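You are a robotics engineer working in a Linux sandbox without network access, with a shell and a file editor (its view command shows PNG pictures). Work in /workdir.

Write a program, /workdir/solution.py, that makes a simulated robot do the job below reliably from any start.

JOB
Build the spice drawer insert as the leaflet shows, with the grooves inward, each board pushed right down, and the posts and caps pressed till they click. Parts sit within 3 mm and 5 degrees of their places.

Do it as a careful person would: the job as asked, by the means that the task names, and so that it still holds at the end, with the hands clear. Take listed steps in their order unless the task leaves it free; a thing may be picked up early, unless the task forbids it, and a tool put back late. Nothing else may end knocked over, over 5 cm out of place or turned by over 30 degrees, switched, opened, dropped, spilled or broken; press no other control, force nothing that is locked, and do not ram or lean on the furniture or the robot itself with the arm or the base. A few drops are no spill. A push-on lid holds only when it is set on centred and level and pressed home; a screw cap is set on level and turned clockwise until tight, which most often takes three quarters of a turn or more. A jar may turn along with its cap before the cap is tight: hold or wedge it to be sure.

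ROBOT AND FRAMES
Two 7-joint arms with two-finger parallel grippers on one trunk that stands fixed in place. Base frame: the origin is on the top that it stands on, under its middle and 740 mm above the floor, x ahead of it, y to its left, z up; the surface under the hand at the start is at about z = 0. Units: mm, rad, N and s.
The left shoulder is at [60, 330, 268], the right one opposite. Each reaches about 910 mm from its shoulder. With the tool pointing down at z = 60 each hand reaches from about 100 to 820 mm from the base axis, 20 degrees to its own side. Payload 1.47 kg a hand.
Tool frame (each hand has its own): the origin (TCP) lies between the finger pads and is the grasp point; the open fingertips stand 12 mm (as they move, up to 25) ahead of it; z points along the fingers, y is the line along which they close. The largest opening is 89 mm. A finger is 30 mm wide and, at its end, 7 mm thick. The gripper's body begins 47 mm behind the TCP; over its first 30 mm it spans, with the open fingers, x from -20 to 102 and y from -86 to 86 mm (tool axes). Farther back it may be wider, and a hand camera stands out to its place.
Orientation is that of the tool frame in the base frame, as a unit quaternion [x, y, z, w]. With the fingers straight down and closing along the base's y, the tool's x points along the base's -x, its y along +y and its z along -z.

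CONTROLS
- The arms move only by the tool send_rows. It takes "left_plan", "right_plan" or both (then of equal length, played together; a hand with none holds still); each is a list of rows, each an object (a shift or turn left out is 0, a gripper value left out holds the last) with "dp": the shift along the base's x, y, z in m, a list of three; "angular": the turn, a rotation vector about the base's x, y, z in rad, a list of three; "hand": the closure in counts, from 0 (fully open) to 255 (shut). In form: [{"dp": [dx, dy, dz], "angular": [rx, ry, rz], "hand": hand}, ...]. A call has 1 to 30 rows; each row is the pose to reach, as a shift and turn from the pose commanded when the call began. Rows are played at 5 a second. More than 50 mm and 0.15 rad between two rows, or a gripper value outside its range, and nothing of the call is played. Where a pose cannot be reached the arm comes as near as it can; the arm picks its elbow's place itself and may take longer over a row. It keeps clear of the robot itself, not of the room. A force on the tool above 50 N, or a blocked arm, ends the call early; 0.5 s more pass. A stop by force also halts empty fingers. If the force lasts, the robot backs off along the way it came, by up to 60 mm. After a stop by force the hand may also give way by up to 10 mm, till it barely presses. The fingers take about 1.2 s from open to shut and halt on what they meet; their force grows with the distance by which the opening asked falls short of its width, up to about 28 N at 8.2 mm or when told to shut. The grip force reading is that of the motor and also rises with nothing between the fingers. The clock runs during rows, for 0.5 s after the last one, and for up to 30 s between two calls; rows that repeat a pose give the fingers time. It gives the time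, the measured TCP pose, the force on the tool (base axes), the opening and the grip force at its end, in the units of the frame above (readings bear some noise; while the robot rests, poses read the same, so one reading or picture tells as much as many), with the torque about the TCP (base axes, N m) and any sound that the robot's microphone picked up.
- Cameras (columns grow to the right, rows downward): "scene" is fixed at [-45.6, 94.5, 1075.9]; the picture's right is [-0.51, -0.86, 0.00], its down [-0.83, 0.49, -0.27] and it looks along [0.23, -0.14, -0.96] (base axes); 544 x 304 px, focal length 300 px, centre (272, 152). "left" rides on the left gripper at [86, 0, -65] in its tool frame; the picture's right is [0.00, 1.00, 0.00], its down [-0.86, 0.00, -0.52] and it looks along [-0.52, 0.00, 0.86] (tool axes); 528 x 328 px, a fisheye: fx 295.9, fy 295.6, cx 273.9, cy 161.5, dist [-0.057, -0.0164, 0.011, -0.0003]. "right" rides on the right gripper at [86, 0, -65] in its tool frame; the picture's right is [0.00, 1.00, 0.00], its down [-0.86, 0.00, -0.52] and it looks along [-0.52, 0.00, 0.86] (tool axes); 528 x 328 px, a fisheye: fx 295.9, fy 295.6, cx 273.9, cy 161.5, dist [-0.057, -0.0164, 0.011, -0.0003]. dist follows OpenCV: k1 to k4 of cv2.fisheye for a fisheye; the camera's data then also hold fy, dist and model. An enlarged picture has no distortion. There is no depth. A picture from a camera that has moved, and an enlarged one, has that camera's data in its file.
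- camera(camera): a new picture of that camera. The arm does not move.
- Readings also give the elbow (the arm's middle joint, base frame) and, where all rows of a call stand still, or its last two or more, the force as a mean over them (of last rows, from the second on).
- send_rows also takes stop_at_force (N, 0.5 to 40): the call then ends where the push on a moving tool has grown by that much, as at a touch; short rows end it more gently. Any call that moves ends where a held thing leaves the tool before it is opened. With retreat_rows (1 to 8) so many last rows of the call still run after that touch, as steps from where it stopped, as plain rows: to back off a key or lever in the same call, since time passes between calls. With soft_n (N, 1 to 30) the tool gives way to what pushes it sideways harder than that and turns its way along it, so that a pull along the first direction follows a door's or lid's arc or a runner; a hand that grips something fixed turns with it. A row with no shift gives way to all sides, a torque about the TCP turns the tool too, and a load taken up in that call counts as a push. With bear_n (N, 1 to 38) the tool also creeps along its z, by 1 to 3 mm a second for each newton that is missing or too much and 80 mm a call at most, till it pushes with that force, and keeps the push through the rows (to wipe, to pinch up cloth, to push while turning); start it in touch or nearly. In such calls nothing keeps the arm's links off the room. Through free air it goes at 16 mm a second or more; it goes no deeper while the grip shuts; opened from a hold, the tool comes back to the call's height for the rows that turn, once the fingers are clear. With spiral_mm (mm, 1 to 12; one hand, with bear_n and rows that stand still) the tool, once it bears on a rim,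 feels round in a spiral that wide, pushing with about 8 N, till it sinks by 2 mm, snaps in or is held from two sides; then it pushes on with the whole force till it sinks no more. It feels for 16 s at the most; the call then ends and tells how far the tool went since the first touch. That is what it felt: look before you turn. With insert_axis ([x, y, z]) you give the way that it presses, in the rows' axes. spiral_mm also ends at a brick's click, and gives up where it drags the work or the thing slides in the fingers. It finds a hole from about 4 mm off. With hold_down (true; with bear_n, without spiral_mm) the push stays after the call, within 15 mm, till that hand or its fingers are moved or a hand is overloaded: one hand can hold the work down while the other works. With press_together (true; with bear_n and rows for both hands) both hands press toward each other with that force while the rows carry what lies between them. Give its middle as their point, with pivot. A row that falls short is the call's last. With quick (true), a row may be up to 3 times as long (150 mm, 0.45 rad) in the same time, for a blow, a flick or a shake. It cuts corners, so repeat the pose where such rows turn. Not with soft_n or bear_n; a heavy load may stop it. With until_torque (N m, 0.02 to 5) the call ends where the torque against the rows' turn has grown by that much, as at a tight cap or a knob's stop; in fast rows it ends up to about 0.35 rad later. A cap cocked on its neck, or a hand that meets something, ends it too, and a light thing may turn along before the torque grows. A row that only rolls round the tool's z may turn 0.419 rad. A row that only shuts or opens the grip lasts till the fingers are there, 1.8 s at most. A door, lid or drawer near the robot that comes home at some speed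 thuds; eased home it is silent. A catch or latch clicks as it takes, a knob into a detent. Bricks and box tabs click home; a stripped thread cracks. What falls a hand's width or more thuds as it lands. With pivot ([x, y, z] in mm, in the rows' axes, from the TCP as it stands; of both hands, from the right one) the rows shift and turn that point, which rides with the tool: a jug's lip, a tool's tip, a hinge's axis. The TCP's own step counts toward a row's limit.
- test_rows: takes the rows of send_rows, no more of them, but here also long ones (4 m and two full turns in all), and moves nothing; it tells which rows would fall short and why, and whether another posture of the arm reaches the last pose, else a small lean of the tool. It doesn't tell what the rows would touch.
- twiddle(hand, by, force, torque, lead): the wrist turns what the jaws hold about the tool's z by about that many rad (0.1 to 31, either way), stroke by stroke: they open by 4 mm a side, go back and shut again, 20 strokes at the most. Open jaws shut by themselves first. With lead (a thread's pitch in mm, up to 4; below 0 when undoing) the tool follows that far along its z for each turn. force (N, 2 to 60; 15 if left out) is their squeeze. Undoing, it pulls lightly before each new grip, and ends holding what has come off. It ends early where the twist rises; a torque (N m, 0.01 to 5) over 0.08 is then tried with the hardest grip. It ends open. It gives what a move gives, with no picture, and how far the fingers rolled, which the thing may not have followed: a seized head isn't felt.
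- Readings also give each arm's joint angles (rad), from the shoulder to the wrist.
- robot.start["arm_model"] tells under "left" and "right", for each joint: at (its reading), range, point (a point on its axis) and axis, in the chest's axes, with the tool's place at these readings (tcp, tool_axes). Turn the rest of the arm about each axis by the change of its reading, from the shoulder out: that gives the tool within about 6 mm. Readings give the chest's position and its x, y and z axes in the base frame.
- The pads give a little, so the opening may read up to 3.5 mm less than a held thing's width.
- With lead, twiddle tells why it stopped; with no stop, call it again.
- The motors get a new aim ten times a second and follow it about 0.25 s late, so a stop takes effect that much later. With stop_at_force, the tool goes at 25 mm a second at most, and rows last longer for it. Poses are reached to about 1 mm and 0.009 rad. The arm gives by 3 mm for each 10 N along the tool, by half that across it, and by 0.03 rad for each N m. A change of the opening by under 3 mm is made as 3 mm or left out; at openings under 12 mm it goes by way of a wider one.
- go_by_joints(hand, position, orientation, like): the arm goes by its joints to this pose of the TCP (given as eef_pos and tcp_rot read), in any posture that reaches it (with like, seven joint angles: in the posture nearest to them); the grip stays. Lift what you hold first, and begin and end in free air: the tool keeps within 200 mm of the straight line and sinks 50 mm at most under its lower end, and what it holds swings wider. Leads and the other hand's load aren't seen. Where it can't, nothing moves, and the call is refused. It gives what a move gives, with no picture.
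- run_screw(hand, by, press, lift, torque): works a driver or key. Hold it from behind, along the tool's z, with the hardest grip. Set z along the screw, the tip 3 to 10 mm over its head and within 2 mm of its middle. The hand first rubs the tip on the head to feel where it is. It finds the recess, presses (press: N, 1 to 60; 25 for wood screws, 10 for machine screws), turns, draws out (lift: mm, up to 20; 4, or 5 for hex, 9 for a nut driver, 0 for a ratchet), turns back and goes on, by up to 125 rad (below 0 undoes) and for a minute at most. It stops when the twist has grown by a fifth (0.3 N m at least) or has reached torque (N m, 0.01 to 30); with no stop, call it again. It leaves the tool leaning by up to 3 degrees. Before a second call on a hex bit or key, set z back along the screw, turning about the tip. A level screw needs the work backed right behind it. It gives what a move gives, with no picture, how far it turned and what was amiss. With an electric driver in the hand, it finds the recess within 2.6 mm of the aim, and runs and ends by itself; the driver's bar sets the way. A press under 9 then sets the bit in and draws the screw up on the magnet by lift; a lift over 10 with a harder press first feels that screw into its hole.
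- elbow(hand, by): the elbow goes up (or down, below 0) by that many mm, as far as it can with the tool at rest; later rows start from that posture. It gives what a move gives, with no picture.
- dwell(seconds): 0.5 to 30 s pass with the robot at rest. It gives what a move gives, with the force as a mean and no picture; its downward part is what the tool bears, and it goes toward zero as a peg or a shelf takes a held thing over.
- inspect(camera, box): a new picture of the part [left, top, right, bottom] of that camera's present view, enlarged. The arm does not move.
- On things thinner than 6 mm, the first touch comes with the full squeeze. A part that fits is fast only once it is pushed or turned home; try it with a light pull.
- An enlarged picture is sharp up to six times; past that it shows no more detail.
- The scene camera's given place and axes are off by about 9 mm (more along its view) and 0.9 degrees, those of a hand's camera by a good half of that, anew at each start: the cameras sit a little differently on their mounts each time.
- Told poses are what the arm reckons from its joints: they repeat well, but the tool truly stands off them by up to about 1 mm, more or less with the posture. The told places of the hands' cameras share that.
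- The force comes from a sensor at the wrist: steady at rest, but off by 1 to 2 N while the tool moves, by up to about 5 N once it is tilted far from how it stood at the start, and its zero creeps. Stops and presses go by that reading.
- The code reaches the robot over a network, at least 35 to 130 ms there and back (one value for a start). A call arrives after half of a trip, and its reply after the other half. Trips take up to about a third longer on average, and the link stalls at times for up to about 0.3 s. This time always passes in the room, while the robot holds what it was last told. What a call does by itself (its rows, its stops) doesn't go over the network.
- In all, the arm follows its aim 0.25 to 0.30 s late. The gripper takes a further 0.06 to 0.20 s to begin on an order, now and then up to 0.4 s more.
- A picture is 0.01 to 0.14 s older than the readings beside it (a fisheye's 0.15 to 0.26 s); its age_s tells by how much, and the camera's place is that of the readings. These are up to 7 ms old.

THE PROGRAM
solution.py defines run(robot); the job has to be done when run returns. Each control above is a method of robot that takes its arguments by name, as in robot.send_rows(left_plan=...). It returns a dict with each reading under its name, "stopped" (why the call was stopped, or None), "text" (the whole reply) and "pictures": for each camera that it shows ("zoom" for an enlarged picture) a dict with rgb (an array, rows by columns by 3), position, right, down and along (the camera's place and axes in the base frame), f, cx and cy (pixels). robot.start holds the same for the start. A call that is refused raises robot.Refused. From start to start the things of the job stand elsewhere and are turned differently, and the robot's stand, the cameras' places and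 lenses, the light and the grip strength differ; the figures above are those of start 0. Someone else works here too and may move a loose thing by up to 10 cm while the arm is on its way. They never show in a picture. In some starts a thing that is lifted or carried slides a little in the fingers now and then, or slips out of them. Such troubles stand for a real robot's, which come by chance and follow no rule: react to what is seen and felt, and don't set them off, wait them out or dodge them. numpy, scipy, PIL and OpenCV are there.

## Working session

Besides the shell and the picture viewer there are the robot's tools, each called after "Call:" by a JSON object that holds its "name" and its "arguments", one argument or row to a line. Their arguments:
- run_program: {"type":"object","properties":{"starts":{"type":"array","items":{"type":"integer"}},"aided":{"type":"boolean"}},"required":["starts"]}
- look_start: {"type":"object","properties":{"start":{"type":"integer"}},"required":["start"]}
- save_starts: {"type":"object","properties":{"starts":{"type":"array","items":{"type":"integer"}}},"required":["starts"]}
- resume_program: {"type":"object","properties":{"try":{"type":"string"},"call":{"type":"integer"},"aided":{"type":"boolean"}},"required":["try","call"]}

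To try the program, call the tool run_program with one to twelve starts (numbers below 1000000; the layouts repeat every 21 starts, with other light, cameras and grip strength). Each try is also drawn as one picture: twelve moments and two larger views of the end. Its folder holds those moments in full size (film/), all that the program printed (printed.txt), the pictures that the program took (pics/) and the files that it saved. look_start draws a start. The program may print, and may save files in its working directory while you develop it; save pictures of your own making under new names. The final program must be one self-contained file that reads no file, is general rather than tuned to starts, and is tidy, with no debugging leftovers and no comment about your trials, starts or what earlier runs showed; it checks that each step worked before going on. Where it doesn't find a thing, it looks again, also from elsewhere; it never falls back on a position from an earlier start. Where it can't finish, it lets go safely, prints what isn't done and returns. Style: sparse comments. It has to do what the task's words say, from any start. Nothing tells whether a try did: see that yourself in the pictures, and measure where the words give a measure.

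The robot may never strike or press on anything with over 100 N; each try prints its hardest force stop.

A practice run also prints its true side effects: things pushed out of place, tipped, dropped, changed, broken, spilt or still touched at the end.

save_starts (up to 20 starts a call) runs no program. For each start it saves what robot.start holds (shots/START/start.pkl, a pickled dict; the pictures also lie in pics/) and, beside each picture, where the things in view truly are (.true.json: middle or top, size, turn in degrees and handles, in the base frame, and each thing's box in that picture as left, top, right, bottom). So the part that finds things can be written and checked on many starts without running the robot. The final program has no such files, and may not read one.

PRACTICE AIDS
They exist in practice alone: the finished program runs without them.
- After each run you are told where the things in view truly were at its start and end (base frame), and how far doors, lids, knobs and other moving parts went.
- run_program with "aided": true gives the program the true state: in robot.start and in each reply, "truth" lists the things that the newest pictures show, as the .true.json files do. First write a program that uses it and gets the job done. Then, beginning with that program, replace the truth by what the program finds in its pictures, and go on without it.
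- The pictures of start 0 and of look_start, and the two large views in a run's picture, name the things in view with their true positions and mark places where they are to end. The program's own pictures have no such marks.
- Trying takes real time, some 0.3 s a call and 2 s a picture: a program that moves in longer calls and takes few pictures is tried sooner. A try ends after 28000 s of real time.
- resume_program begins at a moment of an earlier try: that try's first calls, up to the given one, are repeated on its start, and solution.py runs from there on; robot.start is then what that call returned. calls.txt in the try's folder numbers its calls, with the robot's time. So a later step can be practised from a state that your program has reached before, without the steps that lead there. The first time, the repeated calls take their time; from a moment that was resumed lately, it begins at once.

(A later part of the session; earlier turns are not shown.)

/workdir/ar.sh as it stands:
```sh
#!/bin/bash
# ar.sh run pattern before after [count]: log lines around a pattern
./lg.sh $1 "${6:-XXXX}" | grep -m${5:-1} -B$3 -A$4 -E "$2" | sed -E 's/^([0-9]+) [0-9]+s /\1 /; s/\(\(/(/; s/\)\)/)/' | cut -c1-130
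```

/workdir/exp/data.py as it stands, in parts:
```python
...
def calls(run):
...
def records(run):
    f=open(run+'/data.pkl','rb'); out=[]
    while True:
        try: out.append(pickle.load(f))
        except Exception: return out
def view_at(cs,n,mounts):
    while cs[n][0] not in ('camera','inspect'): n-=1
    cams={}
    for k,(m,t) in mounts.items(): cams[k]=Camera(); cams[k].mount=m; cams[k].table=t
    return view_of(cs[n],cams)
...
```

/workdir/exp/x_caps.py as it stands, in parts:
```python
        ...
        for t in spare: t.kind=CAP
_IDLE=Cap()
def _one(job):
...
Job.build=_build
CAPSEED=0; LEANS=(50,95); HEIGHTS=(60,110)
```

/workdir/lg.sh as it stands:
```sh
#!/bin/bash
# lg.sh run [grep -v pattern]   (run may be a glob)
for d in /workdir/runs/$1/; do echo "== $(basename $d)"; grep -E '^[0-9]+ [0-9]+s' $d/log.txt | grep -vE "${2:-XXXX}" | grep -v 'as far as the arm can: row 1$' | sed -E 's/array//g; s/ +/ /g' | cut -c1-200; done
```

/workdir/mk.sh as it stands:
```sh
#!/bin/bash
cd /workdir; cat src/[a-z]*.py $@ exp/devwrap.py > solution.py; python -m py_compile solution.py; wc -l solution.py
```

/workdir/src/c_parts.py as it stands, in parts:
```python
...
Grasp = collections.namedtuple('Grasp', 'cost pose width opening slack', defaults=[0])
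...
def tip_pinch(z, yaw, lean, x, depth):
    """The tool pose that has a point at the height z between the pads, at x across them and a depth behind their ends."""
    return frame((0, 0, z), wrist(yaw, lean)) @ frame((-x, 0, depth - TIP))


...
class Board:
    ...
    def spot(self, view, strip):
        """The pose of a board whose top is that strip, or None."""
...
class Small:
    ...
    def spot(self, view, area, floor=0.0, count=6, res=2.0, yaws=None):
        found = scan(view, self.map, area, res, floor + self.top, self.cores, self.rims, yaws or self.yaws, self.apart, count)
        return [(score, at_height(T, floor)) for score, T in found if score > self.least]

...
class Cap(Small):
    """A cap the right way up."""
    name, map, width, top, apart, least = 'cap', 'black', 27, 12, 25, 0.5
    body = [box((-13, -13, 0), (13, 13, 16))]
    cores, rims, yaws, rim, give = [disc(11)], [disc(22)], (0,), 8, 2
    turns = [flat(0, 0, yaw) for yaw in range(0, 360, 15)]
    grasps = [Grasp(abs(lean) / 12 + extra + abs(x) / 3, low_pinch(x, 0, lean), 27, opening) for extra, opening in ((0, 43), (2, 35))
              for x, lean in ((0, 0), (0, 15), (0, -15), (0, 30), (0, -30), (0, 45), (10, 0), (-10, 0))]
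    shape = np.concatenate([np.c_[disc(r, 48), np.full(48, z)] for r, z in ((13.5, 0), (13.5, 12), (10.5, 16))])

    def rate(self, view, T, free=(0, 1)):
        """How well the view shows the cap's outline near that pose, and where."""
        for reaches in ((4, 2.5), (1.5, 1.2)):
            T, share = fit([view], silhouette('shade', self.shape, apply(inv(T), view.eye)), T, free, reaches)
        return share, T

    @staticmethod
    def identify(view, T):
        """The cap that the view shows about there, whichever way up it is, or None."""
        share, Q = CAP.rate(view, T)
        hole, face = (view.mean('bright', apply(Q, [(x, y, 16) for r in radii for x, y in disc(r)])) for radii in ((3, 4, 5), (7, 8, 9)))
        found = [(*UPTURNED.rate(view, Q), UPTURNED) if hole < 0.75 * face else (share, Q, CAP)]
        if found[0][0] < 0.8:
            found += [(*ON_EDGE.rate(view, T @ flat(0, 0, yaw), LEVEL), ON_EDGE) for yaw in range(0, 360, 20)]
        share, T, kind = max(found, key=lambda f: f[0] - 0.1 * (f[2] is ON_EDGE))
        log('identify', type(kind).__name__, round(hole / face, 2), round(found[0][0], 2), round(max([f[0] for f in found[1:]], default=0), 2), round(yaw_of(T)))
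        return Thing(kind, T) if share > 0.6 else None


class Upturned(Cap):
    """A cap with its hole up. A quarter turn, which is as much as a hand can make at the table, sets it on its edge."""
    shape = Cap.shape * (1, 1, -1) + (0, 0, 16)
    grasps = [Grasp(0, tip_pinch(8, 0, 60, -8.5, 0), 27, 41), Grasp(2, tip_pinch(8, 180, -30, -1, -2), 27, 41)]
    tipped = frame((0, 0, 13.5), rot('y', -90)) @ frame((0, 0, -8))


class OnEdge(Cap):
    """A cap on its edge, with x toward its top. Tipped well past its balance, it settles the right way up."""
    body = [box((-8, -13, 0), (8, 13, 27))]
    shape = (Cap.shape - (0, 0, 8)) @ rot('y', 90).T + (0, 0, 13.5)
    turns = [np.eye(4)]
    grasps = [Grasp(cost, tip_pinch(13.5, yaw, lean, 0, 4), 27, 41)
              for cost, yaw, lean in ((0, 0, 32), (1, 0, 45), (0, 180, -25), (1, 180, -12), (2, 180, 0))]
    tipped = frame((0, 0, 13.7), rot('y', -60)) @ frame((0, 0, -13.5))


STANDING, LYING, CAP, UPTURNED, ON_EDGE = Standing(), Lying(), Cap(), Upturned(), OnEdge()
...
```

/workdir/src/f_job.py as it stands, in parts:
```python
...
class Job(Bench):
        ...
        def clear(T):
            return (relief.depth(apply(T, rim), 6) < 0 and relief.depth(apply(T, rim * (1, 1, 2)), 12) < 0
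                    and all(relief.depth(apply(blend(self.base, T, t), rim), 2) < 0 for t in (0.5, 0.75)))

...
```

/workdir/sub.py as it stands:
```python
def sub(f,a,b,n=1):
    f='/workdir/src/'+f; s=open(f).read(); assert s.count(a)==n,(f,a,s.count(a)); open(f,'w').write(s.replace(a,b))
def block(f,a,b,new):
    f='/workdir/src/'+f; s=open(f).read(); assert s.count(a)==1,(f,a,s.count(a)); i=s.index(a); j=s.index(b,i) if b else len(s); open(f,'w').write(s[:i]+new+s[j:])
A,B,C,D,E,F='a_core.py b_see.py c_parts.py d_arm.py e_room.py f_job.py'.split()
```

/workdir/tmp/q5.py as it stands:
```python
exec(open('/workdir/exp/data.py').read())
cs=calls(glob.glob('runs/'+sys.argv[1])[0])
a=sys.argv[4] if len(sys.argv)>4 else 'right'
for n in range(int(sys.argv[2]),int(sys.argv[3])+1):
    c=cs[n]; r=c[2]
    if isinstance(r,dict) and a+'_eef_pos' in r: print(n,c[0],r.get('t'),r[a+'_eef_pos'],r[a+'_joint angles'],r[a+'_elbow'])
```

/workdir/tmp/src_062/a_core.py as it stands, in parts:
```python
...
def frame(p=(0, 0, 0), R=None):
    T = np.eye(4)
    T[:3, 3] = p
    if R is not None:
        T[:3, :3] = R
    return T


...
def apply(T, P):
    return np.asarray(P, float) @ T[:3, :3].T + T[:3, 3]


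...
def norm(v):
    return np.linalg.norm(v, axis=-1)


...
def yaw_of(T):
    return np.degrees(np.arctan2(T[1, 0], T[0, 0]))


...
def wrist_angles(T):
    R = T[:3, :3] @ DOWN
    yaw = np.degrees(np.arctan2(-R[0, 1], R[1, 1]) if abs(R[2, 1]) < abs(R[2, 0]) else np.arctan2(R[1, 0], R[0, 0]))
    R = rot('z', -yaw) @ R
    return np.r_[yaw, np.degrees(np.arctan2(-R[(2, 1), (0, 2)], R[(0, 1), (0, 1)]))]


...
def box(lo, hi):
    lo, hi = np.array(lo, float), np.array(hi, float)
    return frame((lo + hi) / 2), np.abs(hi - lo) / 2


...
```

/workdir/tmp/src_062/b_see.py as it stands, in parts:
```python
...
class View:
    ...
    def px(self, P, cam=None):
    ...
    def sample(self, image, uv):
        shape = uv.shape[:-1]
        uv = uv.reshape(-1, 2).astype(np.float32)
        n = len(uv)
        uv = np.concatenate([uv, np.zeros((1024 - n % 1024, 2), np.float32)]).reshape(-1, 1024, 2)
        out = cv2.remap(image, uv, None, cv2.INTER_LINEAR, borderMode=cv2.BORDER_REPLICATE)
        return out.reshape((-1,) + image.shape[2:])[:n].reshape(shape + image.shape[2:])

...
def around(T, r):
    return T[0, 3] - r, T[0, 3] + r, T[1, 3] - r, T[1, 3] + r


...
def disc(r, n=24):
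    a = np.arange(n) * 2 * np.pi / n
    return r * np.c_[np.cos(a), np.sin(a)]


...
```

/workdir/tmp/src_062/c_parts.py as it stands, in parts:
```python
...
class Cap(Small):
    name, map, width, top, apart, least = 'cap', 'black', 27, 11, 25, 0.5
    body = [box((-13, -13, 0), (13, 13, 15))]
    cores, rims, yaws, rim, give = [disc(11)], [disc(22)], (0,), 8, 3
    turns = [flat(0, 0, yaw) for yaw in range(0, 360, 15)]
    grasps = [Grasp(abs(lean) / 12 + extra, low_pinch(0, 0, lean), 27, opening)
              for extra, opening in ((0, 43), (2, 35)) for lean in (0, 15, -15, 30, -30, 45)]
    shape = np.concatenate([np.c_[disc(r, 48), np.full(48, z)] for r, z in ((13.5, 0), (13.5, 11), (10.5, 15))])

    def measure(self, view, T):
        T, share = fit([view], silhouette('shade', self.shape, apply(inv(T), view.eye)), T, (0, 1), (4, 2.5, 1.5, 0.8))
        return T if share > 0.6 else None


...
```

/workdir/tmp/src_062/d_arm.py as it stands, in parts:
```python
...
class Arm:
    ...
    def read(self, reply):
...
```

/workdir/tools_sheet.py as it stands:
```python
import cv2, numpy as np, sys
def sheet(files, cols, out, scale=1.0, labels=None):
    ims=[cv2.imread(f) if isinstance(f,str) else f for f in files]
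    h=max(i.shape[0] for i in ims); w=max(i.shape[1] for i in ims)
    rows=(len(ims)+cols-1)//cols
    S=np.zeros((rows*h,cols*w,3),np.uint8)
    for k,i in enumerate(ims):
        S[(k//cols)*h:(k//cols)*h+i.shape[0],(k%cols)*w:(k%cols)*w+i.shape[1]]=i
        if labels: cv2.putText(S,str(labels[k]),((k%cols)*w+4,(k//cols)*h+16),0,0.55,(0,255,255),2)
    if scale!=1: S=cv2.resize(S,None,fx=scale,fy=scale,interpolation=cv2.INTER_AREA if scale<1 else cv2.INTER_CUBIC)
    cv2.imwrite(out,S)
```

View /workdir/runs/063_start6/film.png

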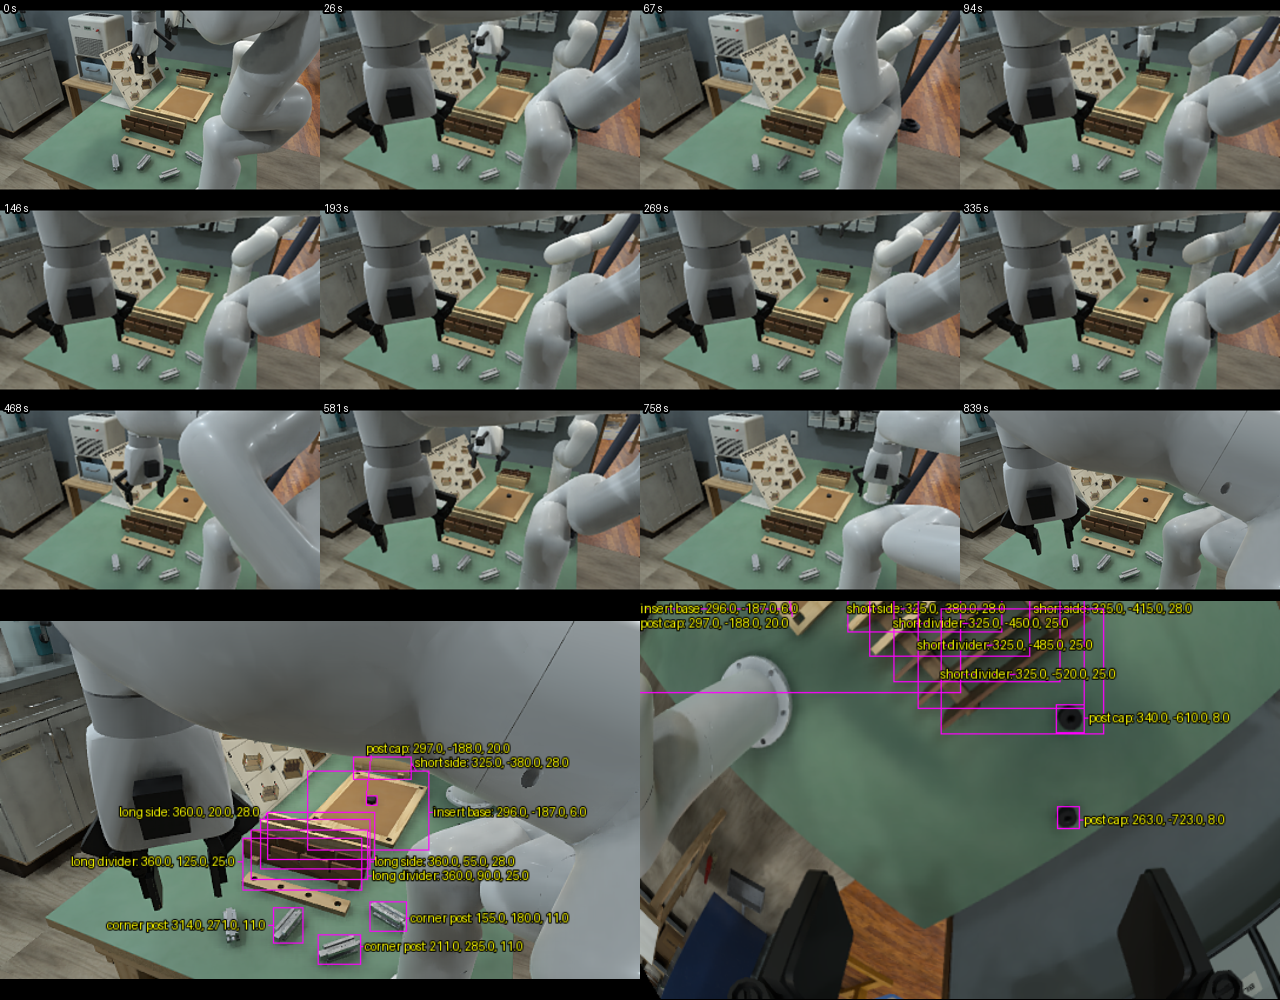

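```bash
cd /workdir && cat > tmp/ed61.py <<'E'
from sub import *
sub(C,"body = [box((-13, -13, 0), (13, 13, 16))]","body = [box((-13, -13, 0), (13, 13, 15))]")
sub(C,"(13.5, 12), (10.5, 16))","(13.5, 12), (10.5, 15))")
sub(C,"Cap.shape * (1, 1, -1) + (0, 0, 16)","Cap.shape * (1, 1, -1) + (0, 0, 15)")
sub(C,"@ frame((0, 0, -8))","@ frame((0, 0, -7.5))")
sub(C,"(Cap.shape - (0, 0, 8))","(Cap.shape - (0, 0, 7.5))")
sub(C,"tip_pinch(8, 0, 60, -8.5, 0), 27, 41), Grasp(2, tip_pinch(8, 180, -30, -1, -2)","tip_pinch(7.5, 0, 60, -9, 0.2), 27, 41), Grasp(2, tip_pinch(7.5, 180, -30, -0.5, -2)")
block(C,"        share, Q = CAP.rate(view, T)","        if found[0][0] < 0.8:",'''        share, Q = UPTURNED.rate(view, T)
        rings = [apply(Q, [(x, y, 15) for r in radii for x, y in disc(r)]) for radii in ((2, 3, 4), (7, 8, 9))]
        hole, face = (np.percentile(view.sample(view['bright'], view.px(P)), 15) for P in rings)
        found = [(share, Q, UPTURNED) if hole < 0.7 * face else (*CAP.rate(view, Q), CAP)]
''')
sub(C,"if found[0][0] < 0.8:","if found[0][0] < 0.75:")
E
python tmp/ed61.py; sed -i 's/^_IDLE=Cap()/_IDLE=Cap(); Job.choose=_choose2/; s/^CAPSEED=0; LEANS=(50,95); HEIGHTS=(60,110)/CAPSEED=1; LEANS=(45,80); HEIGHTS=(55,80)/' exp/x_caps.py
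cat > tmp/c4.py <<'E'
exec(open('/workdir/exp/data.py').read())
out=[]; res=collections.defaultdict(list)
def log(*a,**k): out.append(a[1:])
for run in sorted(glob.glob('runs/06[23]*')+glob.glob('runs/049*')):
    cs=None
    for r in records(run):
        if r[1]=='examine' and r[2][0] in ('Cap','Upturned','OnEdge'):
            cs=cs or calls(run)
            v=view_at(cs,r[0],r[3]); T=r[2][1]; out.clear(); t=time.time()
            starts = [Q for _, Q in CAP.spot(v, around(T, 65), T[2, 3], 1, 1.0, (yaw_of(T),))]
            seen = next(filter(None, (Cap.identify(v, Q) for Q in starts + [T])), None)
            res[seen and type(seen.kind).__name__].append((run[5:8]+run[13:],r[0],*map(float,out[-1][1:4])))
for k,v in res.items():
    print(k,len(v))
    if k=='Cap': print(sorted(v,key=lambda x:x[2])[:6]); print(sorted(v,key=lambda x:x[3])[:6])
    else: print(v)
E
timeout 570 python tmp/c4.py
```

```text
Cap 159
[('062t54', 859, 0.9599999785423279, 0.92, 0.0), ('062t55', 1010, 0.9700000286102295, 0.98, 0.0), ('062t70', 2289, 0.9700000286102295, 0.96, 0.0), ('049t44', 1319, 0.9800000190734863, 1.0, 0.0), ('062t53', 1383, 0.9800000190734863, 0.92, 0.0), ('062t71', 1763, 0.9800000190734863, 0.95, 0.0)]
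[('062t70', 1950, 1.0399999618530273, 0.67, 0.47), ('062t70', 2248, 1.0199999809265137, 0.75, 0.0), ('062t70', 2167, 1.0299999713897705, 0.77, 0.0), ('062t70', 2208, 1.0399999618530273, 0.84, 0.0), ('063t3', 1286, 1.0099999904632568, 0.84, 0.0), ('062t70', 2126, 1.0499999523162842, 0.88, 0.0)]
None 13
[('049t44', 1394, 1.090000033378601, 0.48, 0.51), ('049t44', 1610, 1.0399999618530273, 0.2, 0.3), ('049t44', 1800, 0.699999988079071, 0.29, 0.5), ('049t44', 2258, 1.100000023841858, 0.48, 0.6), ('049t44', 2710, 1.0, 0.0, 0.0), ('049t44', 3302, 1.0099999904632568, 0.0, 0.0), ('062t60', 1521, 1.0, 0.0, 0.17), ('062t60', 1572, 1.0, 0.0, 0.2), ('062t60', 1623, 1.0, 0.0, 0.0), ('062t60', 1764, 1.059999942779541, 0.0, 0.0), ('062t61', 954, 1.0099999904632568, 0.0, 0.0), ('063t3', 683, 0.10999999940395355, 0.56, 0.49), ('063t3', 1070, 0.09000000357627869, 0.46, 0.34)]
Upturned 16
[('062t70', 2363, 0.05999999865889549, 0.91, 0.0), ('062t70', 2405, 0.10999999940395355, 0.85, 0.0), ('062t70', 2446, 0.1899999976158142, 0.78, 0.0), ('062t70', 2486, 0.10999999940395355, 0.92, 0.0), ('062t70', 2527, 0.10999999940395355, 0.83, 0.0), ('063t0', 222, 0.1599999964237213, 0.92, 0.0), ('063t0', 231, 0.23000000417232513, 0.73, 0.48), ('063t0', 315, 0.10000000149011612, 0.78, 0.0), ('063t0', 325, 0.09000000357627869, 0.86, 0.0), ('063t1', 232, 0.05000000074505806, 0.88, 0.0), ('063t1', 243, 0.1599999964237213, 0.77, 0.0), ('063t2', 299, 0.05000000074505806, 0.88, 0.0), ('063t2', 310, 0.15000000596046448, 0.78, 0.0), ('063t3', 673, 0.029999999329447746, 0.67, 0.53), ('063t7', 305, 0.11999999731779099, 0.92, 0.0), ('063t7', 314, 0.17000000178813934, 0.8, 0.0)]
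OnEdge 3
[('063t0', 347, 1.2599999904632568, 0.31, 1.0), ('063t1', 265, 1.2899999618530273, 0.42, 1.0), ('063t2', 329, 1.3600000143051147, 0.42, 1.0)]
```

```bash
cd /workdir && sed -i 's/if hole < 0.7 \* face/if hole < 0.6 * face/' src/c_parts.py && ./ar.sh 062_start59 'arm was blocked' 8 6; python tmp/q5.py 062_start59 262 278 left | cut -c1-200; ./lg.sh 062_start71 | awk '$1>1020 && $1<1700' | grep -vE 'press|held|track|align' | cut -c1-150 | head -50
```

```text
250 align [-0.64 -0.18 -0.19] [ 2.29 -0.04 1.62]
251 lower 2.1 [-0.3 0.3 1.2] [-0.03 -0.02 0.01] False
252 press 61.0 [-1. 0.2 7. ] False [0.4 0. ]
253 press 60.6 [-2.8 -0.1 14.4] False [ 0.8 -0.1]
254 heard: snap
254 press 59.6 [-1.6 2. 17.4] True [ 0.6 -0.2]
258 STEP 2 post
274 plan left post 7 [ 1.5 10.2 0.5] [225. 292.] [110. 52. 0.] [-176. -38. 0.]
276 STOP stopped in row 12 (left hand): the arm was blocked (arm near the robot's body); the commanded pose is now the measured on
276 SETBACK stopped in row 12 (left hand): the arm was blocked (arm near the robot's body); the commanded pose is now the measured
278 STEP 2 post
302 plan right post 14 [ 1. 0.8 20. ] [232. 273.] [-70. -0. -0.] [-146. -0. -0.]
308 examine post 1 ([0.71, 1.58, 0. ]), 1.5)
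313 grip post 22 22.0 [ 0.56 -0.14 0.21] [0.2 0.1 0.2]
318 lower 20.6 [0.4 0.1 0.2] [ 0.01 -0.02 0. ] False
262 send_rows 353.3 [289.1, 510.0, 329.3] [-0.272, -0.675, -0.272, 2.313, -0.171, 1.487, -1.346] [-82.2, 305.2, 528.0]
263 test_rows None [289.1, 510.0, 329.3] [-0.272, -0.675, -0.272, 2.313, -0.171, 1.487, -1.346] [-82.2, 305.2, 528.0]
264 test_rows None [289.1, 510.0, 329.3] [-0.272, -0.675, -0.272, 2.313, -0.171, 1.487, -1.346] [-82.2, 305.2, 528.0]
265 test_rows None [289.1, 510.0, 329.3] [-0.272, -0.675, -0.272, 2.313, -0.171, 1.487, -1.346] [-82.2, 305.2, 528.0]
266 test_rows None [289.1, 510.0, 329.3] [-0.272, -0.675, -0.272, 2.313, -0.171, 1.487, -1.346] [-82.2, 305.2, 528.0]
267 test_rows None [289.1, 510.0, 329.3] [-0.272, -0.675, -0.272, 2.313, -0.171, 1.487, -1.346] [-82.2, 305.2, 528.0]
268 test_rows None [289.1, 510.0, 329.3] [-0.272, -0.675, -0.272, 2.313, -0.171, 1.487, -1.346] [-82.2, 305.2, 528.0]
269 test_rows None [289.1, 510.0, 329.3] [-0.272, -0.675, -0.272, 2.313, -0.171, 1.487, -1.346] [-82.2, 305.2, 528.0]
270 test_rows None [289.1, 510.0, 329.3] [-0.272, -0.675, -0.272, 2.313, -0.171, 1.487, -1.346] [-82.2, 305.2, 528.0]
271 test_rows None [289.1, 510.0, 329.3] [-0.272, -0.675, -0.272, 2.313, -0.171, 1.487, -1.346] [-82.2, 305.2, 528.0]
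272 test_rows None [289.1, 510.0, 329.3] [-0.272, -0.675, -0.272, 2.313, -0.171, 1.487, -1.346] [-82.2, 305.2, 528.0]
273 test_rows None [289.1, 510.0, 329.3] [-0.272, -0.675, -0.272, 2.313, -0.171, 1.487, -1.346] [-82.2, 305.2, 528.0]
274 test_rows None [289.1, 510.0, 329.3] [-0.272, -0.675, -0.272, 2.313, -0.171, 1.487, -1.346] [-82.2, 305.2, 528.0]
275 test_rows None [289.1, 510.0, 329.3] [-0.272, -0.675, -0.272, 2.313, -0.171, 1.487, -1.346] [-82.2, 305.2, 528.0]
276 send_rows 357.8 [227.3, 298.7, 178.9] [-0.264, -1.457, -0.956, 3.142, -0.068, 1.417, -1.6] [-228.8, 295.8, 331.0]
277 send_rows 358.6 [227.5, 299.4, 179.0] [-0.262, -1.454, -0.956, 3.138, -0.066, 1.415, -1.6] [-228.8, 297.2, 332.1]
278 send_rows 360.6 [227.2, 299.2, 268.9] [-0.072, -1.531, -0.703, 2.948, 0.155, 1.504, -1.386] [-233.0, 343.1, 320.1]
1021 1162s lower 3.0 [ 0.1 -2. 1.7] [0.23 0.06 0.01] False
1026 1166s heard: snap
1030 1171s STEP 14 cap
1198 1191s lower 8.2 [ 0. -1.5 0.6] [0.21 0.04 0.02] False
1198 1191s drag cap [ 402.86 -567.46 0. ] False 210 [-21.65 -12.5 0. ]
1203 1196s dragged [ 384.62 -579.92 38.65] [3. 0.5 8.9]
1232 1198s plan right cap 6 [3.8 0.5 2. ] [ 472. -595.] [180. 45. -0.] [58. 45. 0.]
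1237 1203s examine cap 1 (([ 1.27, -1.08, 0. ]), 0.0)
1242 1209s grip cap 27 26.5 [0.14 0.09 0.38] [ 0.5 -2.5 -0.2]
1314 1223s SETBACK the right hand cannot get to its place
1315 1224s STEP 14 cap
1319 1230s lower 17.7 [ 0.8 -2.3 0.4] [0.23 0.03 0.23] False
1489 1252s lower 8.2 [ 0.8 -1.6 0.8] [0.22 0.08 0.02] False
1489 1252s drag cap [ 381.21 -579.96 0. ] False 180 [-25. 0. 0.]
1494 1257s dragged [ 359.89 -580.65 38.77] [ 3.3 -0.7 8.3]
1539 1259s plan right cap 10 [6.8 0.5 2. ] [ 350. -580.] [180. 45. -0.] [58. 45. 0.]
1544 1267s examine cap 1 (([2.21, 0.52, 0. ]), 0.0)
1549 1273s grip cap 27 26.9 [0.17 0.3 0.23] [ 0.8 -2. -0.1]
1620 1287s SETBACK the right hand cannot get to its place
1621 1288s STEP 14 cap
1625 1295s lower 17.7 [ 0.5 -1.9 -0.1] [ 0.2 -0.05 0.22] False
1659 1307s plan left cap 6 [6.8 0.5 0.6] [493. 60.] [180. 45. -0.] [58. 45. 0.]
1664 1313s examine cap 1 (([ 0.02, -0.4 , 0. ]), 0.0)
1669 1319s grip cap 27 26.9 [-0.52 -0.05 0.22] [-0.4 -0.6 -0.1]
```

```bash
cd /workdir && ./lg.sh 062_start53 | awk '$1>255 && $1<790' | grep -vE 'press|held|track|align|lower' | cut -c1-170 | head -90
```

```text
258 321s grip post 22 22.0 [ 0.22 -0.44 0.15] [-0.5 0.6 1.2]
263 328s left hand out of reach, approached as far as the arm can: row 7 (row 7: joint 6 at its end (1 is at the shoulder); short by 3.0 mm and 0.105 rad)
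270 332s refused go_by_joints it found no way there; nothing moved
274 332s SETBACK there is no clear way
275 333s STEP 3 post
311 364s plan right post 0 [0. 0.7 0.1] [ 332. -167.] [150. -0. -0.] [-90. -0. -0.]
316 368s examine post 1 (([ 0.4 , -1.47, 0.34]), -0.4)
321 375s grip post 22 22.0 [-0.01 -0.47 -0.43] [-0.1 -0.3 0.1]
336 391s heard: snap
340 396s STEP 4 long side
342 396s plan right long side 0 [0. 3.1 0.6] [311. 21.] [-180. -0. -0.] [-90. -0. -0.]
351 407s grip long side 8 8.1 [ 0.22 -0.39 -0.67] [-0.3 0.2 0.5]
357 414s in hand [-0.35 0.36 -0. ] [0. 0. 8.46]
361 418s in hand [-0. 0.22 -0. ] [-0. 0. -2.86]
369 425s probe 1 [ -1.2 0. 0. 6. -12. ]
372 428s abut [ 2.4 0. 0. 6. -12. ] [ 2.4 0.6 -0.9]
378 434s probe -1 [1.2 0. 0. 6. 0. ]
388 446s STEP 5 long side
395 446s plan right long side 1 [0. 4.3 0.2] [311. 56.] [-0. -0. -0.] [-90. -0. -0.]
404 457s grip long side 8 8.1 [ 0.03 -0. -0.11] [ 0.2 -0.2 0.2]
408 461s SETBACK a long side slipped out of the fingers
442 502s base [-0.4 -0.25 0. ] 0.4 [0.98, 0.98, 0.98]
442 502s missing {'long side': 1} [333.9 8.7]
442 502s skipped view [199.2 29.9 203.67] inf
463 536s skipped view [258.03 -85.18 214.89] 0
463 536s spot long side 15 [0.69, 0.69, 0.69, 0.68, 0.26]
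463 536s slots 
463 536s found long side 0.69 [321.02 49.88 18.58] 178 tilt 89
463 536s loose [('capC', 4), ('long dividerB', 2), ('long sideF', 1), ('short dividerB', 3), ('short sideB', 2)]
463 536s STEP 5 long side
470 565s drag long side [321. 49.88 14. ] False 90 [ -3.1 -84.94 0. ]
473 569s dragged [320.66 16.74 46.79] [-0.3 1. 3.8]
477 571s plan left long side 0 [2.2 0.6 0.1] [346. -36.] [178. -0. 0.] [178. -0. 0.]
481 575s measure -0.07 0.08 (([ 2.24, 0.15, -0.01]), ([-0. , 0. , -0.03]))
481 575s SETBACK a long side is not where it was
513 611s base [-0.08 -0.52 0. ] -0.0 [0.92, 0.92, 0.61]
513 611s missing {'long side': 1} [347.56 -35.97]
513 611s skipped view [215.46 -2.19 203.67] inf
530 643s skipped view [ 263.2 -122.29 214.89] 0
530 643s spot long side 15 [0.61, 0.62, 0.62, 0.61, 0.6]
530 643s slots 
530 643s found long side 0.62 [320.12 13.27 18.32] 177 tilt 90
530 643s loose [('capC', 4), ('long dividerB', 2), ('long sideF', 1), ('short dividerB', 3), ('short sideB', 2)]
530 643s STEP 5 long side
537 674s drag long side [320.11 13.27 14.24] False 120 [ 25.04 -48.97 0. ]
542 678s dragged [326.7 2.2 46.57] [0. 0.5 0.3]
548 687s plan right long side 0 [3.2 0.6 0.1] [374. -37.] [177. -0. -0.] [177. -0. -0.]
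552 692s measure -0.17 -0.14 (([-1.91, 3.63, 0.01]), ([ 0. , -0. , 0.01]))
552 692s SETBACK a long side is not where it was
559 703s skipped view [150. 212.47 325.92] 0
585 730s base [ 0.35 -1.61 0. ] -0.2 [0.86, 0.87, 0.57, 0.22]
585 730s missing {'long side': 1} [373.85 -36.75]
585 730s skipped view [237.69 -44.06 203.67] inf
598 760s skipped view [ 448.27 -151. 203.67] inf
602 765s spot long side 28 [0.56, 0.56, 0.56, 0.21, 0.2]
602 765s slots 
602 765s found long side 0.56 [325.77 5.02 18.5 ] 0 tilt 87
602 765s loose [('capC', 4), ('long dividerB', 2), ('long sideF', 1), ('short dividerB', 3), ('short sideB', 2)]
602 765s STEP 5 long side
609 800s drag long side [325.77 5.02 13.16] False 270 [ 0.2 -55. 0. ]
613 804s dragged [326.41 20.48 46.86] [0. 0.9 0.9]
617 806s plan left long side 0 [1.2 0.6 0.1] [297. -50.] [-180. 0. -0.] [-180. 0. -0.]
621 810s measure 0.01 0.1 (([-1.05, -3.07, -0. ]), ([ 0., 0., -0.]))
621 810s SETBACK a long side is not where it was
653 847s base [ 0.3 -0.62 0. ] 0.0 [0.88, 0.88, 0.15]
653 847s missing {'long side': 1} [297.7 -50.01]
653 847s skipped view [179.98 18.8 203.67] inf
675 889s spot long side 18 [0.58, 0.58, 0.57, 0.58, 0.58]
675 889s slots 
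675 889s found long side 0.58 [326.05 4.17 18.25] 0 tilt 89
675 889s loose [('capC', 4), ('long dividerB', 2), ('long sideF', 1), ('short dividerB', 3), ('short sideB', 2)]
675 889s STEP 5 long side
683 930s drag long side [326.06 4.17 13.62] False 300 [ 27.56 -47.6 0. ]
687 934s dragged [329.71 5.29 46.66] [-0.3 1. 1.6]
691 936s plan left long side 0 [2.2 0.6 0.1] [382. -43.] [-180. 0. -0.] [-180. 0. -0.]
695 940s measure -0.16 -0.14 (([-1.42, -3.68, -0. ]), ([ 0. , -0. , -0.02]))
695 940s SETBACK a long side is not where it was
700 948s skipped view [159.11 211.68 325.92] 0
726 975s base [ 0.16 -2.58 0. ] -0.3 [0.86, 0.86, 0.6]
726 975s missing {'long side': 1} [382.82 -43.64]
726 975s skipped view [247.93 -23.71 203.67] inf
747 1008s skipped view [ 307.83 -138.22 214.89] 0
747 1008s spot long side 12 [0.57, 0.57, 0.25, 0.21, 0.2]
747 1008s slots 
747 1008s found long side 0.57 [329.93 1.73 18.04] 0 tilt 87
747 1008s loose [('capC', 4), ('long dividerB', 2), ('long sideF', 1), ('short dividerB', 3), ('short sideB', 2)]
747 1008s STEP 5 long side
751 1026s plan left long side 0 [2.8 3.1 0.1] [330. 2.] [180. -0. 0.] [180. -0. 0.]
755 1032s measure 0.09 0.28 (([ 1.12, -1.39, -0.01]), ([ 0., -0., 0.]))
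761 1039s grip long side 55.3 55.2 [ 0.3 -0.37 -0.31] [0. 0.5 0.5]
```

```bash
cd /workdir && grep -h -c XXXX /dev/null; grep -E "STOP.*blocked" runs/0[3-6]*/log.txt | cut -c1-150; python - <<'E'
exec(open('/workdir/exp/data.py').read())
cs=calls('runs/062_start59'); print(cs[276][2]['text']); print(cs[275][2]['text']); print(len(cs[276][1]['left_plan']), cs[276][1]['left_plan'][-1])
print(cs[0][2]['arm_model']['left']['range'])
E
./lg.sh 062_start71 | grep -E 'room|pushed|cal right|base' | head
```

```text
0
runs/032_start17/log.txt:233 290s STOP stopped in row 12 (left hand): the arm was blocked (arm near the robot's body); the commanded pose is now the m
runs/033_start17/log.txt:349 337s STOP stopped in row 12 (left hand): the arm was blocked (arm near the robot's body); the commanded pose is now the m
runs/041_start17/log.txt:234 290s STOP stopped in row 12 (left hand): the arm was blocked (arm near the robot's body); the commanded pose is now the m
runs/041_start25/log.txt:621 764s STOP stopped in row 14 (left hand): the arm was blocked (arm near the robot's body); the commanded pose is now the m
runs/041_start25/log.txt:893 1068s STOP stopped in row 14 (left hand): the arm was blocked (arm near the robot's body); the commanded pose is now the 
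runs/043_start31/log.txt:1163 1346s STOP stopped in row 14 (right hand): the arm was blocked (arm near the robot's body); the commanded pose is now th
runs/043_start31/log.txt:1262 1456s STOP stopped in row 14 (right hand): the arm was blocked (arm near the robot's body); the commanded pose is now th
runs/043_start38/log.txt:266 356s STOP stopped in row 12 (left hand): the arm was blocked (arm near the robot's body); the commanded pose is now the m
runs/062_start59/log.txt:276 358s STOP stopped in row 12 (left hand): the arm was blocked (arm near the robot's body); the commanded pose is now the m
t: 357.8
left_eef_pos: [227.3, 298.7, 178.9]
left_tcp_rot: [0.744, -0.515, 0.353, 0.239]
left_ft_force: [0.0, 0.5, 0.0]
left_wrist_torque: [-0.06, -0.03, -0.01]
left_grip_width: 88.7
left_grip_force: 0.1
left_joint angles: [-0.264, -1.457, -0.956, 3.142, -0.068, 1.417, -1.6]
left_elbow: [-228.8, 295.8, 331.0]
right_eef_pos: [289.4, -511.7, 329.6]
right_tcp_rot: [0.905, 0.426, 0.0, -0.002]
right_ft_force: [0.0, 0.2, 0.0]
right_wrist_torque: [-0.03, 0.0, -0.01]
right_grip_width: 31.1
right_grip_force: 0.1
right_joint angles: [-0.19, -0.682, -0.333, 2.302, -0.206, 1.499, -1.316]
right_elbow: [-87.2, -319.2, 527.0]
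left joints allow a turn about the tool's z of: [0.0, -2.967]
chest position: [0.1, -0.0, 268.1]
chest axes: [[1.0, 0.0, 0.0], [0.0, 1.0, 0.0], [0.0, 0.0, 1.0]]
stops so far: 1
stopped in row 12 (left hand): the arm was blocked (arm near the robot's body); the commanded pose is now the measured one
every row is in reach
14 {'dp': [-0.06493265597540535, -0.21779234977181938, -0.23027405638793969], 'angular': [-0.7903350740062758, -0.4564106310718852, -0.3242853754176014], 'hand': 0}
[[-3.05433, 3.05433], [-2.02458, 2.05949], [-3.05433, 3.05433], [-0.05236, 3.15905], [-3.05433, 3.05433], [-1.65806, 3.10669], [-3.05433, 3.05433]]
84 102s cal right 6 [ 250.52 -189.01 10.68] 87.01 1.0 [ -1.04 -6.94 -11.57 -0.39 4.26 3.49]
84 102s room 89
90 124s pushed [30.96 -1.62 0. ] [30.86 -2.25 -0.02] [-1.9 -1. 0.7]
105 139s base [-6.37 0.78 0. ] 0.4 [1.0, 1.0, 1.0, 1.0]
105 139s room 109
222 274s base [-0.2 -1.93 0. ] 0.1 [1.0, 1.0, 0.43, 0.43]
```

```bash
cd /workdir && cat > tmp/j1.py <<'E'
exec(open('/workdir/exp/data.py').read())
rows=[]
for run in sorted(glob.glob('runs/062*')+glob.glob('runs/049*')+['runs/032_start17','runs/041_start17','runs/041_start25','runs/043_start31','runs/043_start38']):
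    cs=calls(run); sh={a:np.add(cs[0][2]['chest position'],cs[0][2]['arm_model'][a]['point'][0]) for a in ('left','right')}
    for n,c in enumerate(cs):
        if c[0]=='send_rows' and isinstance(c[2],dict):
            a='left' if 'left_plan' in c[1] else 'right'; r=c[2]
            T=frame(r[a+'_eef_pos'],Rotation.from_quat(r[a+'_tcp_rot']).as_matrix()); out=apply(T,(0,0,-247))-sh[a]
            b='blocked' in (r['stopped'] or '')
            rows.append((norm(out),norm(out[:2]),r[a+'_joint angles'][3],b,run[5:],n,a,np.round(T[:3,3]),np.round(wrist_angles(T)),r[a+'_joint angles']))
for r in rows:
    if r[3]: print('B',round(r[0]),round(r[1]),*r[2:])
seen=set()
for r in sorted(rows,key=lambda r:-r[2]):
    if not r[3] and r[2]>2.8 and (r[4],r[5]//15) not in seen: seen.add((r[4],r[5]//15)); print(round(r[0]),round(r[1]),*r[2:9])
E
timeout 500 python tmp/j1.py | head -50
```

```text
B 203 196 3.089 True 032_start17 233 left [233. 309. 186.] [111.  57.  -0.] [-0.342, -1.196, -0.878, 3.089, 0.155, 1.391, -1.876]
B 206 199 3.079 True 041_start17 234 left [234. 311. 186.] [111.  57.  -0.] [-0.339, -1.169, -0.864, 3.079, 0.171, 1.389, -1.89]
B 201 182 3.082 True 041_start25 621 left [152. 281. 120.] [134. -19.  -0.] [0.298, -1.136, 0.391, 3.082, 0.225, 1.485, -0.435]
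B 202 184 3.079 True 041_start25 893 left [152. 278. 120.] [135. -19.  -1.] [0.332, -1.117, 0.365, 3.079, 0.209, 1.473, -0.396]
B 200 182 3.077 True 043_start31 1163 right [ 145. -276.  117.] [-135.  -20.    1.] [0.239, -1.168, 0.518, 3.077, 0.328, 1.522, -0.482]
B 199 184 3.084 True 043_start31 1262 right [ 142. -273.  112.] [-135.  -20.    1.] [0.26, -1.15, 0.539, 3.084, 0.349, 1.504, -0.457]
B 204 197 3.084 True 043_start38 266 left [233. 309. 187.] [111.  56.  -0.] [-0.344, -1.187, -0.855, 3.084, 0.169, 1.396, -1.878]
B 189 176 3.142 True 062_start59 276 left [227. 299. 179.] [111.  50.  -0.] [-0.264, -1.457, -0.956, 3.142, -0.068, 1.417, -1.6]
176 156 3.164 False 043_start31 234 right [ 211. -290.  103.] [-165.    0.    0.]
189 181 3.164 False 043_start31 508 right [ 209. -289.   84.] [91. 15. -0.]
188 188 3.164 False 043_start31 1078 right [ 136. -258.   50.] [-135.  -20.   -0.]
179 160 3.164 False 049_start51 88 left [244. 264. 104.] [-170.   10.    0.]
179 131 3.163 False 041_start25 817 left [242. 158. 214.] [166.  45.  -0.]
184 184 3.163 False 041_start25 1213 left [132. 260.  49.] [135. -20.   0.]
182 167 3.163 False 049_start50 72 right [ 246. -142.  139.] [-100.   35.    0.]
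179 160 3.163 False 049_start51 94 left [245. 265. 105.] [-170.   10.   -0.]
177 161 3.163 False 062_start78 72 right [ 238. -143.  139.] [-100.   35.   -0.]
176 155 3.161 False 043_start31 278 right [ 210. -290.  103.] [-165.    0.   -0.]
187 186 3.161 False 043_start31 1359 right [ 139. -266.   50.] [-135.  -20.   -0.]
186 185 3.161 False 043_start31 1456 right [ 140. -268.   50.] [-135.  -20.   -0.]
178 131 3.161 False 049_start44 1952 left [242. 157. 214.] [166.  45.   0.]
178 162 3.161 False 049_start57 72 right [ 240. -145.  139.] [-100.   35.    0.]
204 188 3.161 False 049_start57 155 left [284. 273. 104.] [170.  10.   0.]
181 134 3.161 False 062_start53 672 right [ 193. -110.  215.] [-150.   45.   -0.]
177 158 3.161 False 062_start55 122 left [249. 293. 104.] [-160.   10.    0.]
172 144 3.161 False 062_start70 421 left [240. 154. 203.] [170.  50.  -0.]
165 144 3.161 False 062_start70 537 left [237. 314. 106.] [-150.   10.    0.]
165 144 3.161 False 062_start70 589 left [237. 320. 106.] [-150.   10.   -0.]
166 145 3.159 False 062_start70 543 left [237. 315. 106.] [-150.   10.    0.]
202 186 3.159 False 062_start78 151 left [282. 274. 104.] [170.  10.  -0.]
186 185 3.159 False 062_start78 342 left [ 73. 230.  50.] [105. -20.  -0.]
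205 202 3.157 False 041_start25 235 left [ 20. 158.  64.] [-179.   15.   -0.]
187 182 3.157 False 043_start31 510 right [ 210. -288.   71.] [91. 15. -0.]
206 191 3.157 False 062_start54 217 left [285. 310.  69.] [124.  60.  -0.]
179 131 3.157 False 062_start70 387 left [243. 159. 215.] [166.  45.  -0.]
182 167 3.157 False 062_start71 72 right [ 244. -142.  138.] [-100.   35.   -0.]
200 200 3.15 False 049_start51 387 left [138. 245.  50.] [135. -20.   0.]
211 211 3.149 False 062_start59 399 left [ 57. 164.  29.] [ 38. -15.  -0.]
211 211 3.143 False 049_start51 403 left [122. 185.  31.] [ 46. -22.  -0.]
190 177 3.138 False 062_start59 277 left [228. 299. 179.] [111.  51.  -0.]
177 151 3.129 False 062_start70 416 left [214. 149. 203.] [170.  50.   0.]
201 201 3.124 False 043_start31 1080 right [ 130. -236.   47.] [-135.  -20.   -0.]
180 153 3.121 False 049_start44 1981 left [214. 148. 204.] [170.  50.   0.]
217 216 3.115 False 049_start42 392 left [ 58. 182.  31.] [ 14. -30.  -0.]
209 183 3.114 False 043_start38 476 right [ 197. -199.  124.] [-86.   3.  -0.]
210 183 3.112 False 043_start38 480 right [ 197. -200.  123.] [-86.   2.  -0.]
222 186 3.108 False 049_start48 978 right [280. -44. 214.] [-128.   45.    0.]
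224 224 3.108 False 062_start70 1686 right [ 284. -322.   30.] [-90.   0.  -0.]
207 180 3.107 False 032_start17 441 right [ 197. -202.  125.] [-85.   3.   0.]
196 185 3.107 False 043_start31 1453 right [ 140. -268.  100.] [-135.  -20.   -0.]Traceback (most recent call last):
  File "/workdir/tmp/j1.py", line 15, in <module>
    if not r[3] and r[2]>2.8 and (r[4],r[5]//15) not in seen: seen.add((r[4],r[5]//15)); print(round(r[0]),round(r[1]),*r[2:9])
                                                                                         ~~~~~^^^^^^^^^^^^^^^^^^^^^^^^^^^^^^^^^
BrokenPipeError: [Errno 32] Broken pipe
```

```bash
cd /workdir && ./lg.sh 062_start79 | awk '$1>600 && $1<760' | cut -c1-140 | head -70;  ./ar.sh 062_start55 'found no groove' 12 14
```

```text
604 715s STEP 8 long divider
606 715s plan right long divider 0 [0. 0.7 0. ] [309. 125.] [-180. -0. -0.] [175. -0. -0.]
615 726s grip long divider 5 4.8 [ 0.44 -0.24 -0.47] [-0.6 -0.6 -0.3]
621 732s held long divider [1 0 0] yaw 0 tilt 0
621 732s track [0.09 0.52 0. ] -0.05 0.83
621 732s in hand [-0.71 0.11 -0. ] [ 0. 0. -0.66]
621 732s align [ 1.62 -0.01 -24.95] [ 2.85 -2.05 -4.5 ]
625 736s held long divider [1 1 0] yaw 0 tilt 0
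625 736s track [-0.38 -0.05 0. ] -0.03 0.89
625 736s in hand [-0.17 -0.02 -0. ] [-0. 0. 0.32]
625 736s align [-0.54 -0.19 -0.3 ] [-5.47 0.35 4.17]
633 745s probe 1 [ -1.2 0. 0. 6. -12. ]
634 746s abut [ 0. 0. 0. 6. -12.] [ 1.7 0.04 -0.1 ]
640 752s probe -1 [-2.4 0. 0. 6. 0. ]
642 754s lower 36.7 [-1.9 -0.3 -6.3] [-0.04 -0.08 -0.08] False
643 756s hop [1.2 0. ]
644 757s lower 36.0 [-0.8 1.3 -3.2] [ 0.01 -0.21 -0.06] False
645 758s hop [-1.2 0. ]
646 759s lower 35.4 [ 0.1 -0.7 -2.9] [ 0.07 -0.02 -0.02] False
647 760s hop [0. 1.2]
648 762s lower 35.6 [-0.4 0.1 -2.8] [ 0.07 -0.23 -0.03] False
649 763s hop [ 0. -1.2]
650 764s lower 35.6 [-0.1 0.5 -3.6] [ 0.04 -0.13 -0.14] False
651 765s hop [2.4 0. ]
652 766s lower 35.4 [-0.9 -1.1 -2.8] [ 0. -0.21 -0.24] False
653 768s hop [-2.4 0. ]
654 769s lower 35.8 [ 2.1 0.5 -4.2] [ 0.09 -0.01 -0.01] False
655 770s hop [1.2 1.2]
656 771s lower 35.2 [-1.1 -0.4 -2.2] [ 0.01 -0.19 -0.13] False
657 773s hop [-1.2 -1.2]
658 774s lower 34.8 [-0.1 -0.1 -3.1] [ 0.01 -0.12 -0.04] False
659 775s hop [ 1.2 -1.2]
660 776s lower 34.1 [-1. -0.9 -4.1] [ 0.03 0.06 -0.13] False
661 777s hop [-1.2 1.2]
662 779s lower 34.3 [ 1.7 0.4 -3.8] [ 0.04 0.01 -0.02] False
662 779s SETBACK a long divider stuck on its way down
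663 780s STEP 8 long divider
667 787s lower 5.5 [-0.8 -0.1 0.5] [ 0.16 0.07 -0.01] False
668 788s press 51.2 [ 0.2 -0.3 2.8] False [ 0.4 -0.9]
669 788s press 51.2 [-0.9 0.6 5.3] False [ 0.4 -0.9]
670 789s press 51.2 [-3.1 1.3 10. ] False [ 0.5 -0.9]
671 790s press 51.2 [-2.3 1.2 10.6] False [ 0.5 -0.9]
672 791s press 51.2 [-1.1 2.2 12.5] False [ 0.4 -1.1]
673 792s press 51.1 [-2.3 -0.1 14.3] False [ 0.5 -1. ]
673 792s levelled -0.7
679 798s held long divider [1 1 0] yaw 0 tilt 1
679 798s track [0.18 5.28 0. ] 0.19 0.14
679 798s SETBACK the base is not where it was
684 803s held long divider [ 0 1 -1] yaw 0 tilt 24
688 807s held long divider [ 0 1 -1] yaw 0 tilt 10
692 811s held long divider [1 1 0] yaw 0 tilt 10
692 811s base [ -2.56 -11.5 0. ] 3.8 [0.89, 0.89, 0.89, 0.89]
692 811s STEP 8 long divider
696 819s lower 5.9 [-0.5 -0.4 -0.6] [ 0.04 -0.09 -0.04] False
697 820s press 51.0 [-2. -1.8 4.1] False [0.2 0.2]
698 821s press 51.0 [-2.9 -2.6 6.8] False [0.4 0.5]
699 821s press 50.9 [-1.3 -1.7 10.8] False [0.4 0.4]
700 822s press 50.9 [-2.1 -2.4 13.2] False [0.5 0.4]
701 823s press 50.9 [-2.2 -1.3 15.1] False [0.5 0.4]
701 823s levelled -0.2
707 828s held long divider [2 0 0] yaw 0 tilt 0
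707 828s track [-0.16 -0.09 0. ] -0.02 0.92
707 828s in hand [-0.09 -0.01 -0. ] [-0. 0. 0.]
707 828s align [ 0.12 -0.54 -24.85] [-3.12 1.8 -6.85]
711 832s held long divider [1 0 1] yaw 0 tilt 0
711 832s track [-0.5 -0.05 0. ] 0.01 0.72
711 832s in hand [0.25 0. 0. ] [-0. 0. 0.02]
711 832s align [-1.23 -0.62 -0.65] [-2.89 1.81 2.19]
714 835s held long divider [1 1 0] yaw 0 tilt 0
714 835s track [0.19 0.15 0. ] 0.05 0.79
640 rests -1 [-1.2 2. -1. 10.8 -9.6] 4.6 -0.0
641 rests -1 [-1.2 2. 2. 10.8 -9.6] 2.9 0.5
642 rests -1 [-1.2 2. -2. 10.8 -9.6] 5.4 -0.7
643 rests -1 [-1.2 2. 3. 10.8 -9.6] 3.1 -0.0
644 rests -1 [-1.2 2. -3. 10.8 -9.6] 3.3 1.0
645 rests -1 [-1.2 2. 4. 10.8 -9.6] 2.8 0.6
646 rests -1 [-1.2 2. -4. 10.8 -9.6] 3.7 -1.4
651 rests 1 [ 0.8 0. 0. 3.6 -12. ] 2.3 -0.1
652 rests 1 [ 0.8 1. 0. 3.6 -12. ] 1.7 0.1
654 rests 1 [ 0.8 -1. 0. 6. -12. ] 2.1 -0.1
656 rests 1 [ 0.8 2. 0. 8.4 -12. ] 1.9 -0.2
658 probe 1 [ 0.8 -2. 0. 10.8 -12. ]
662 SETBACK a board found no groove
663 STEP 6 short side
667 lower 8.9 [-0.5 -0.6 0.8] [ 0.11 -0.08 0.01] False
668 press 71.5 [-0.4 -0.9 2.6] False [-0.6 -0.9]
669 press 71.5 [-1.9 -1.7 8.1] False [-0.3 -0.7]
670 press 71.5 [-2.9 -3.1 12. ] False [-0.2 -0.5]
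671 press 71.4 [-2.5 -0.3 14.2] False [-0.2 -0.4]
671 levelled 2.5
677 held short side [1 0 0] yaw 0 tilt 0
677 track [-1.92 2.68 0. ] 0.72 0.83
677 in hand [ 0.42 0.14 -0. ] [-0.01 -0. -2.23]
677 align [ -2.72 3.37 -24.59] [ 0.61 5.33 14.27]
681 held short side [0 0 0] yaw 0 tilt 0
681 track [0.14 0.13 0. ] -0.04 0.71
681 in hand [ 0.05 -0.02 -0. ] [0. 0. 0.48]
```

```bash
cd /workdir && ./mk.sh exp/x_caps.py && timeout 250 python -u exp/smoke.py runs/024_start9 82 10 | tail -2
```

```text
2340 solution.py
drag True True
ok 17 741 calls 10 s
```

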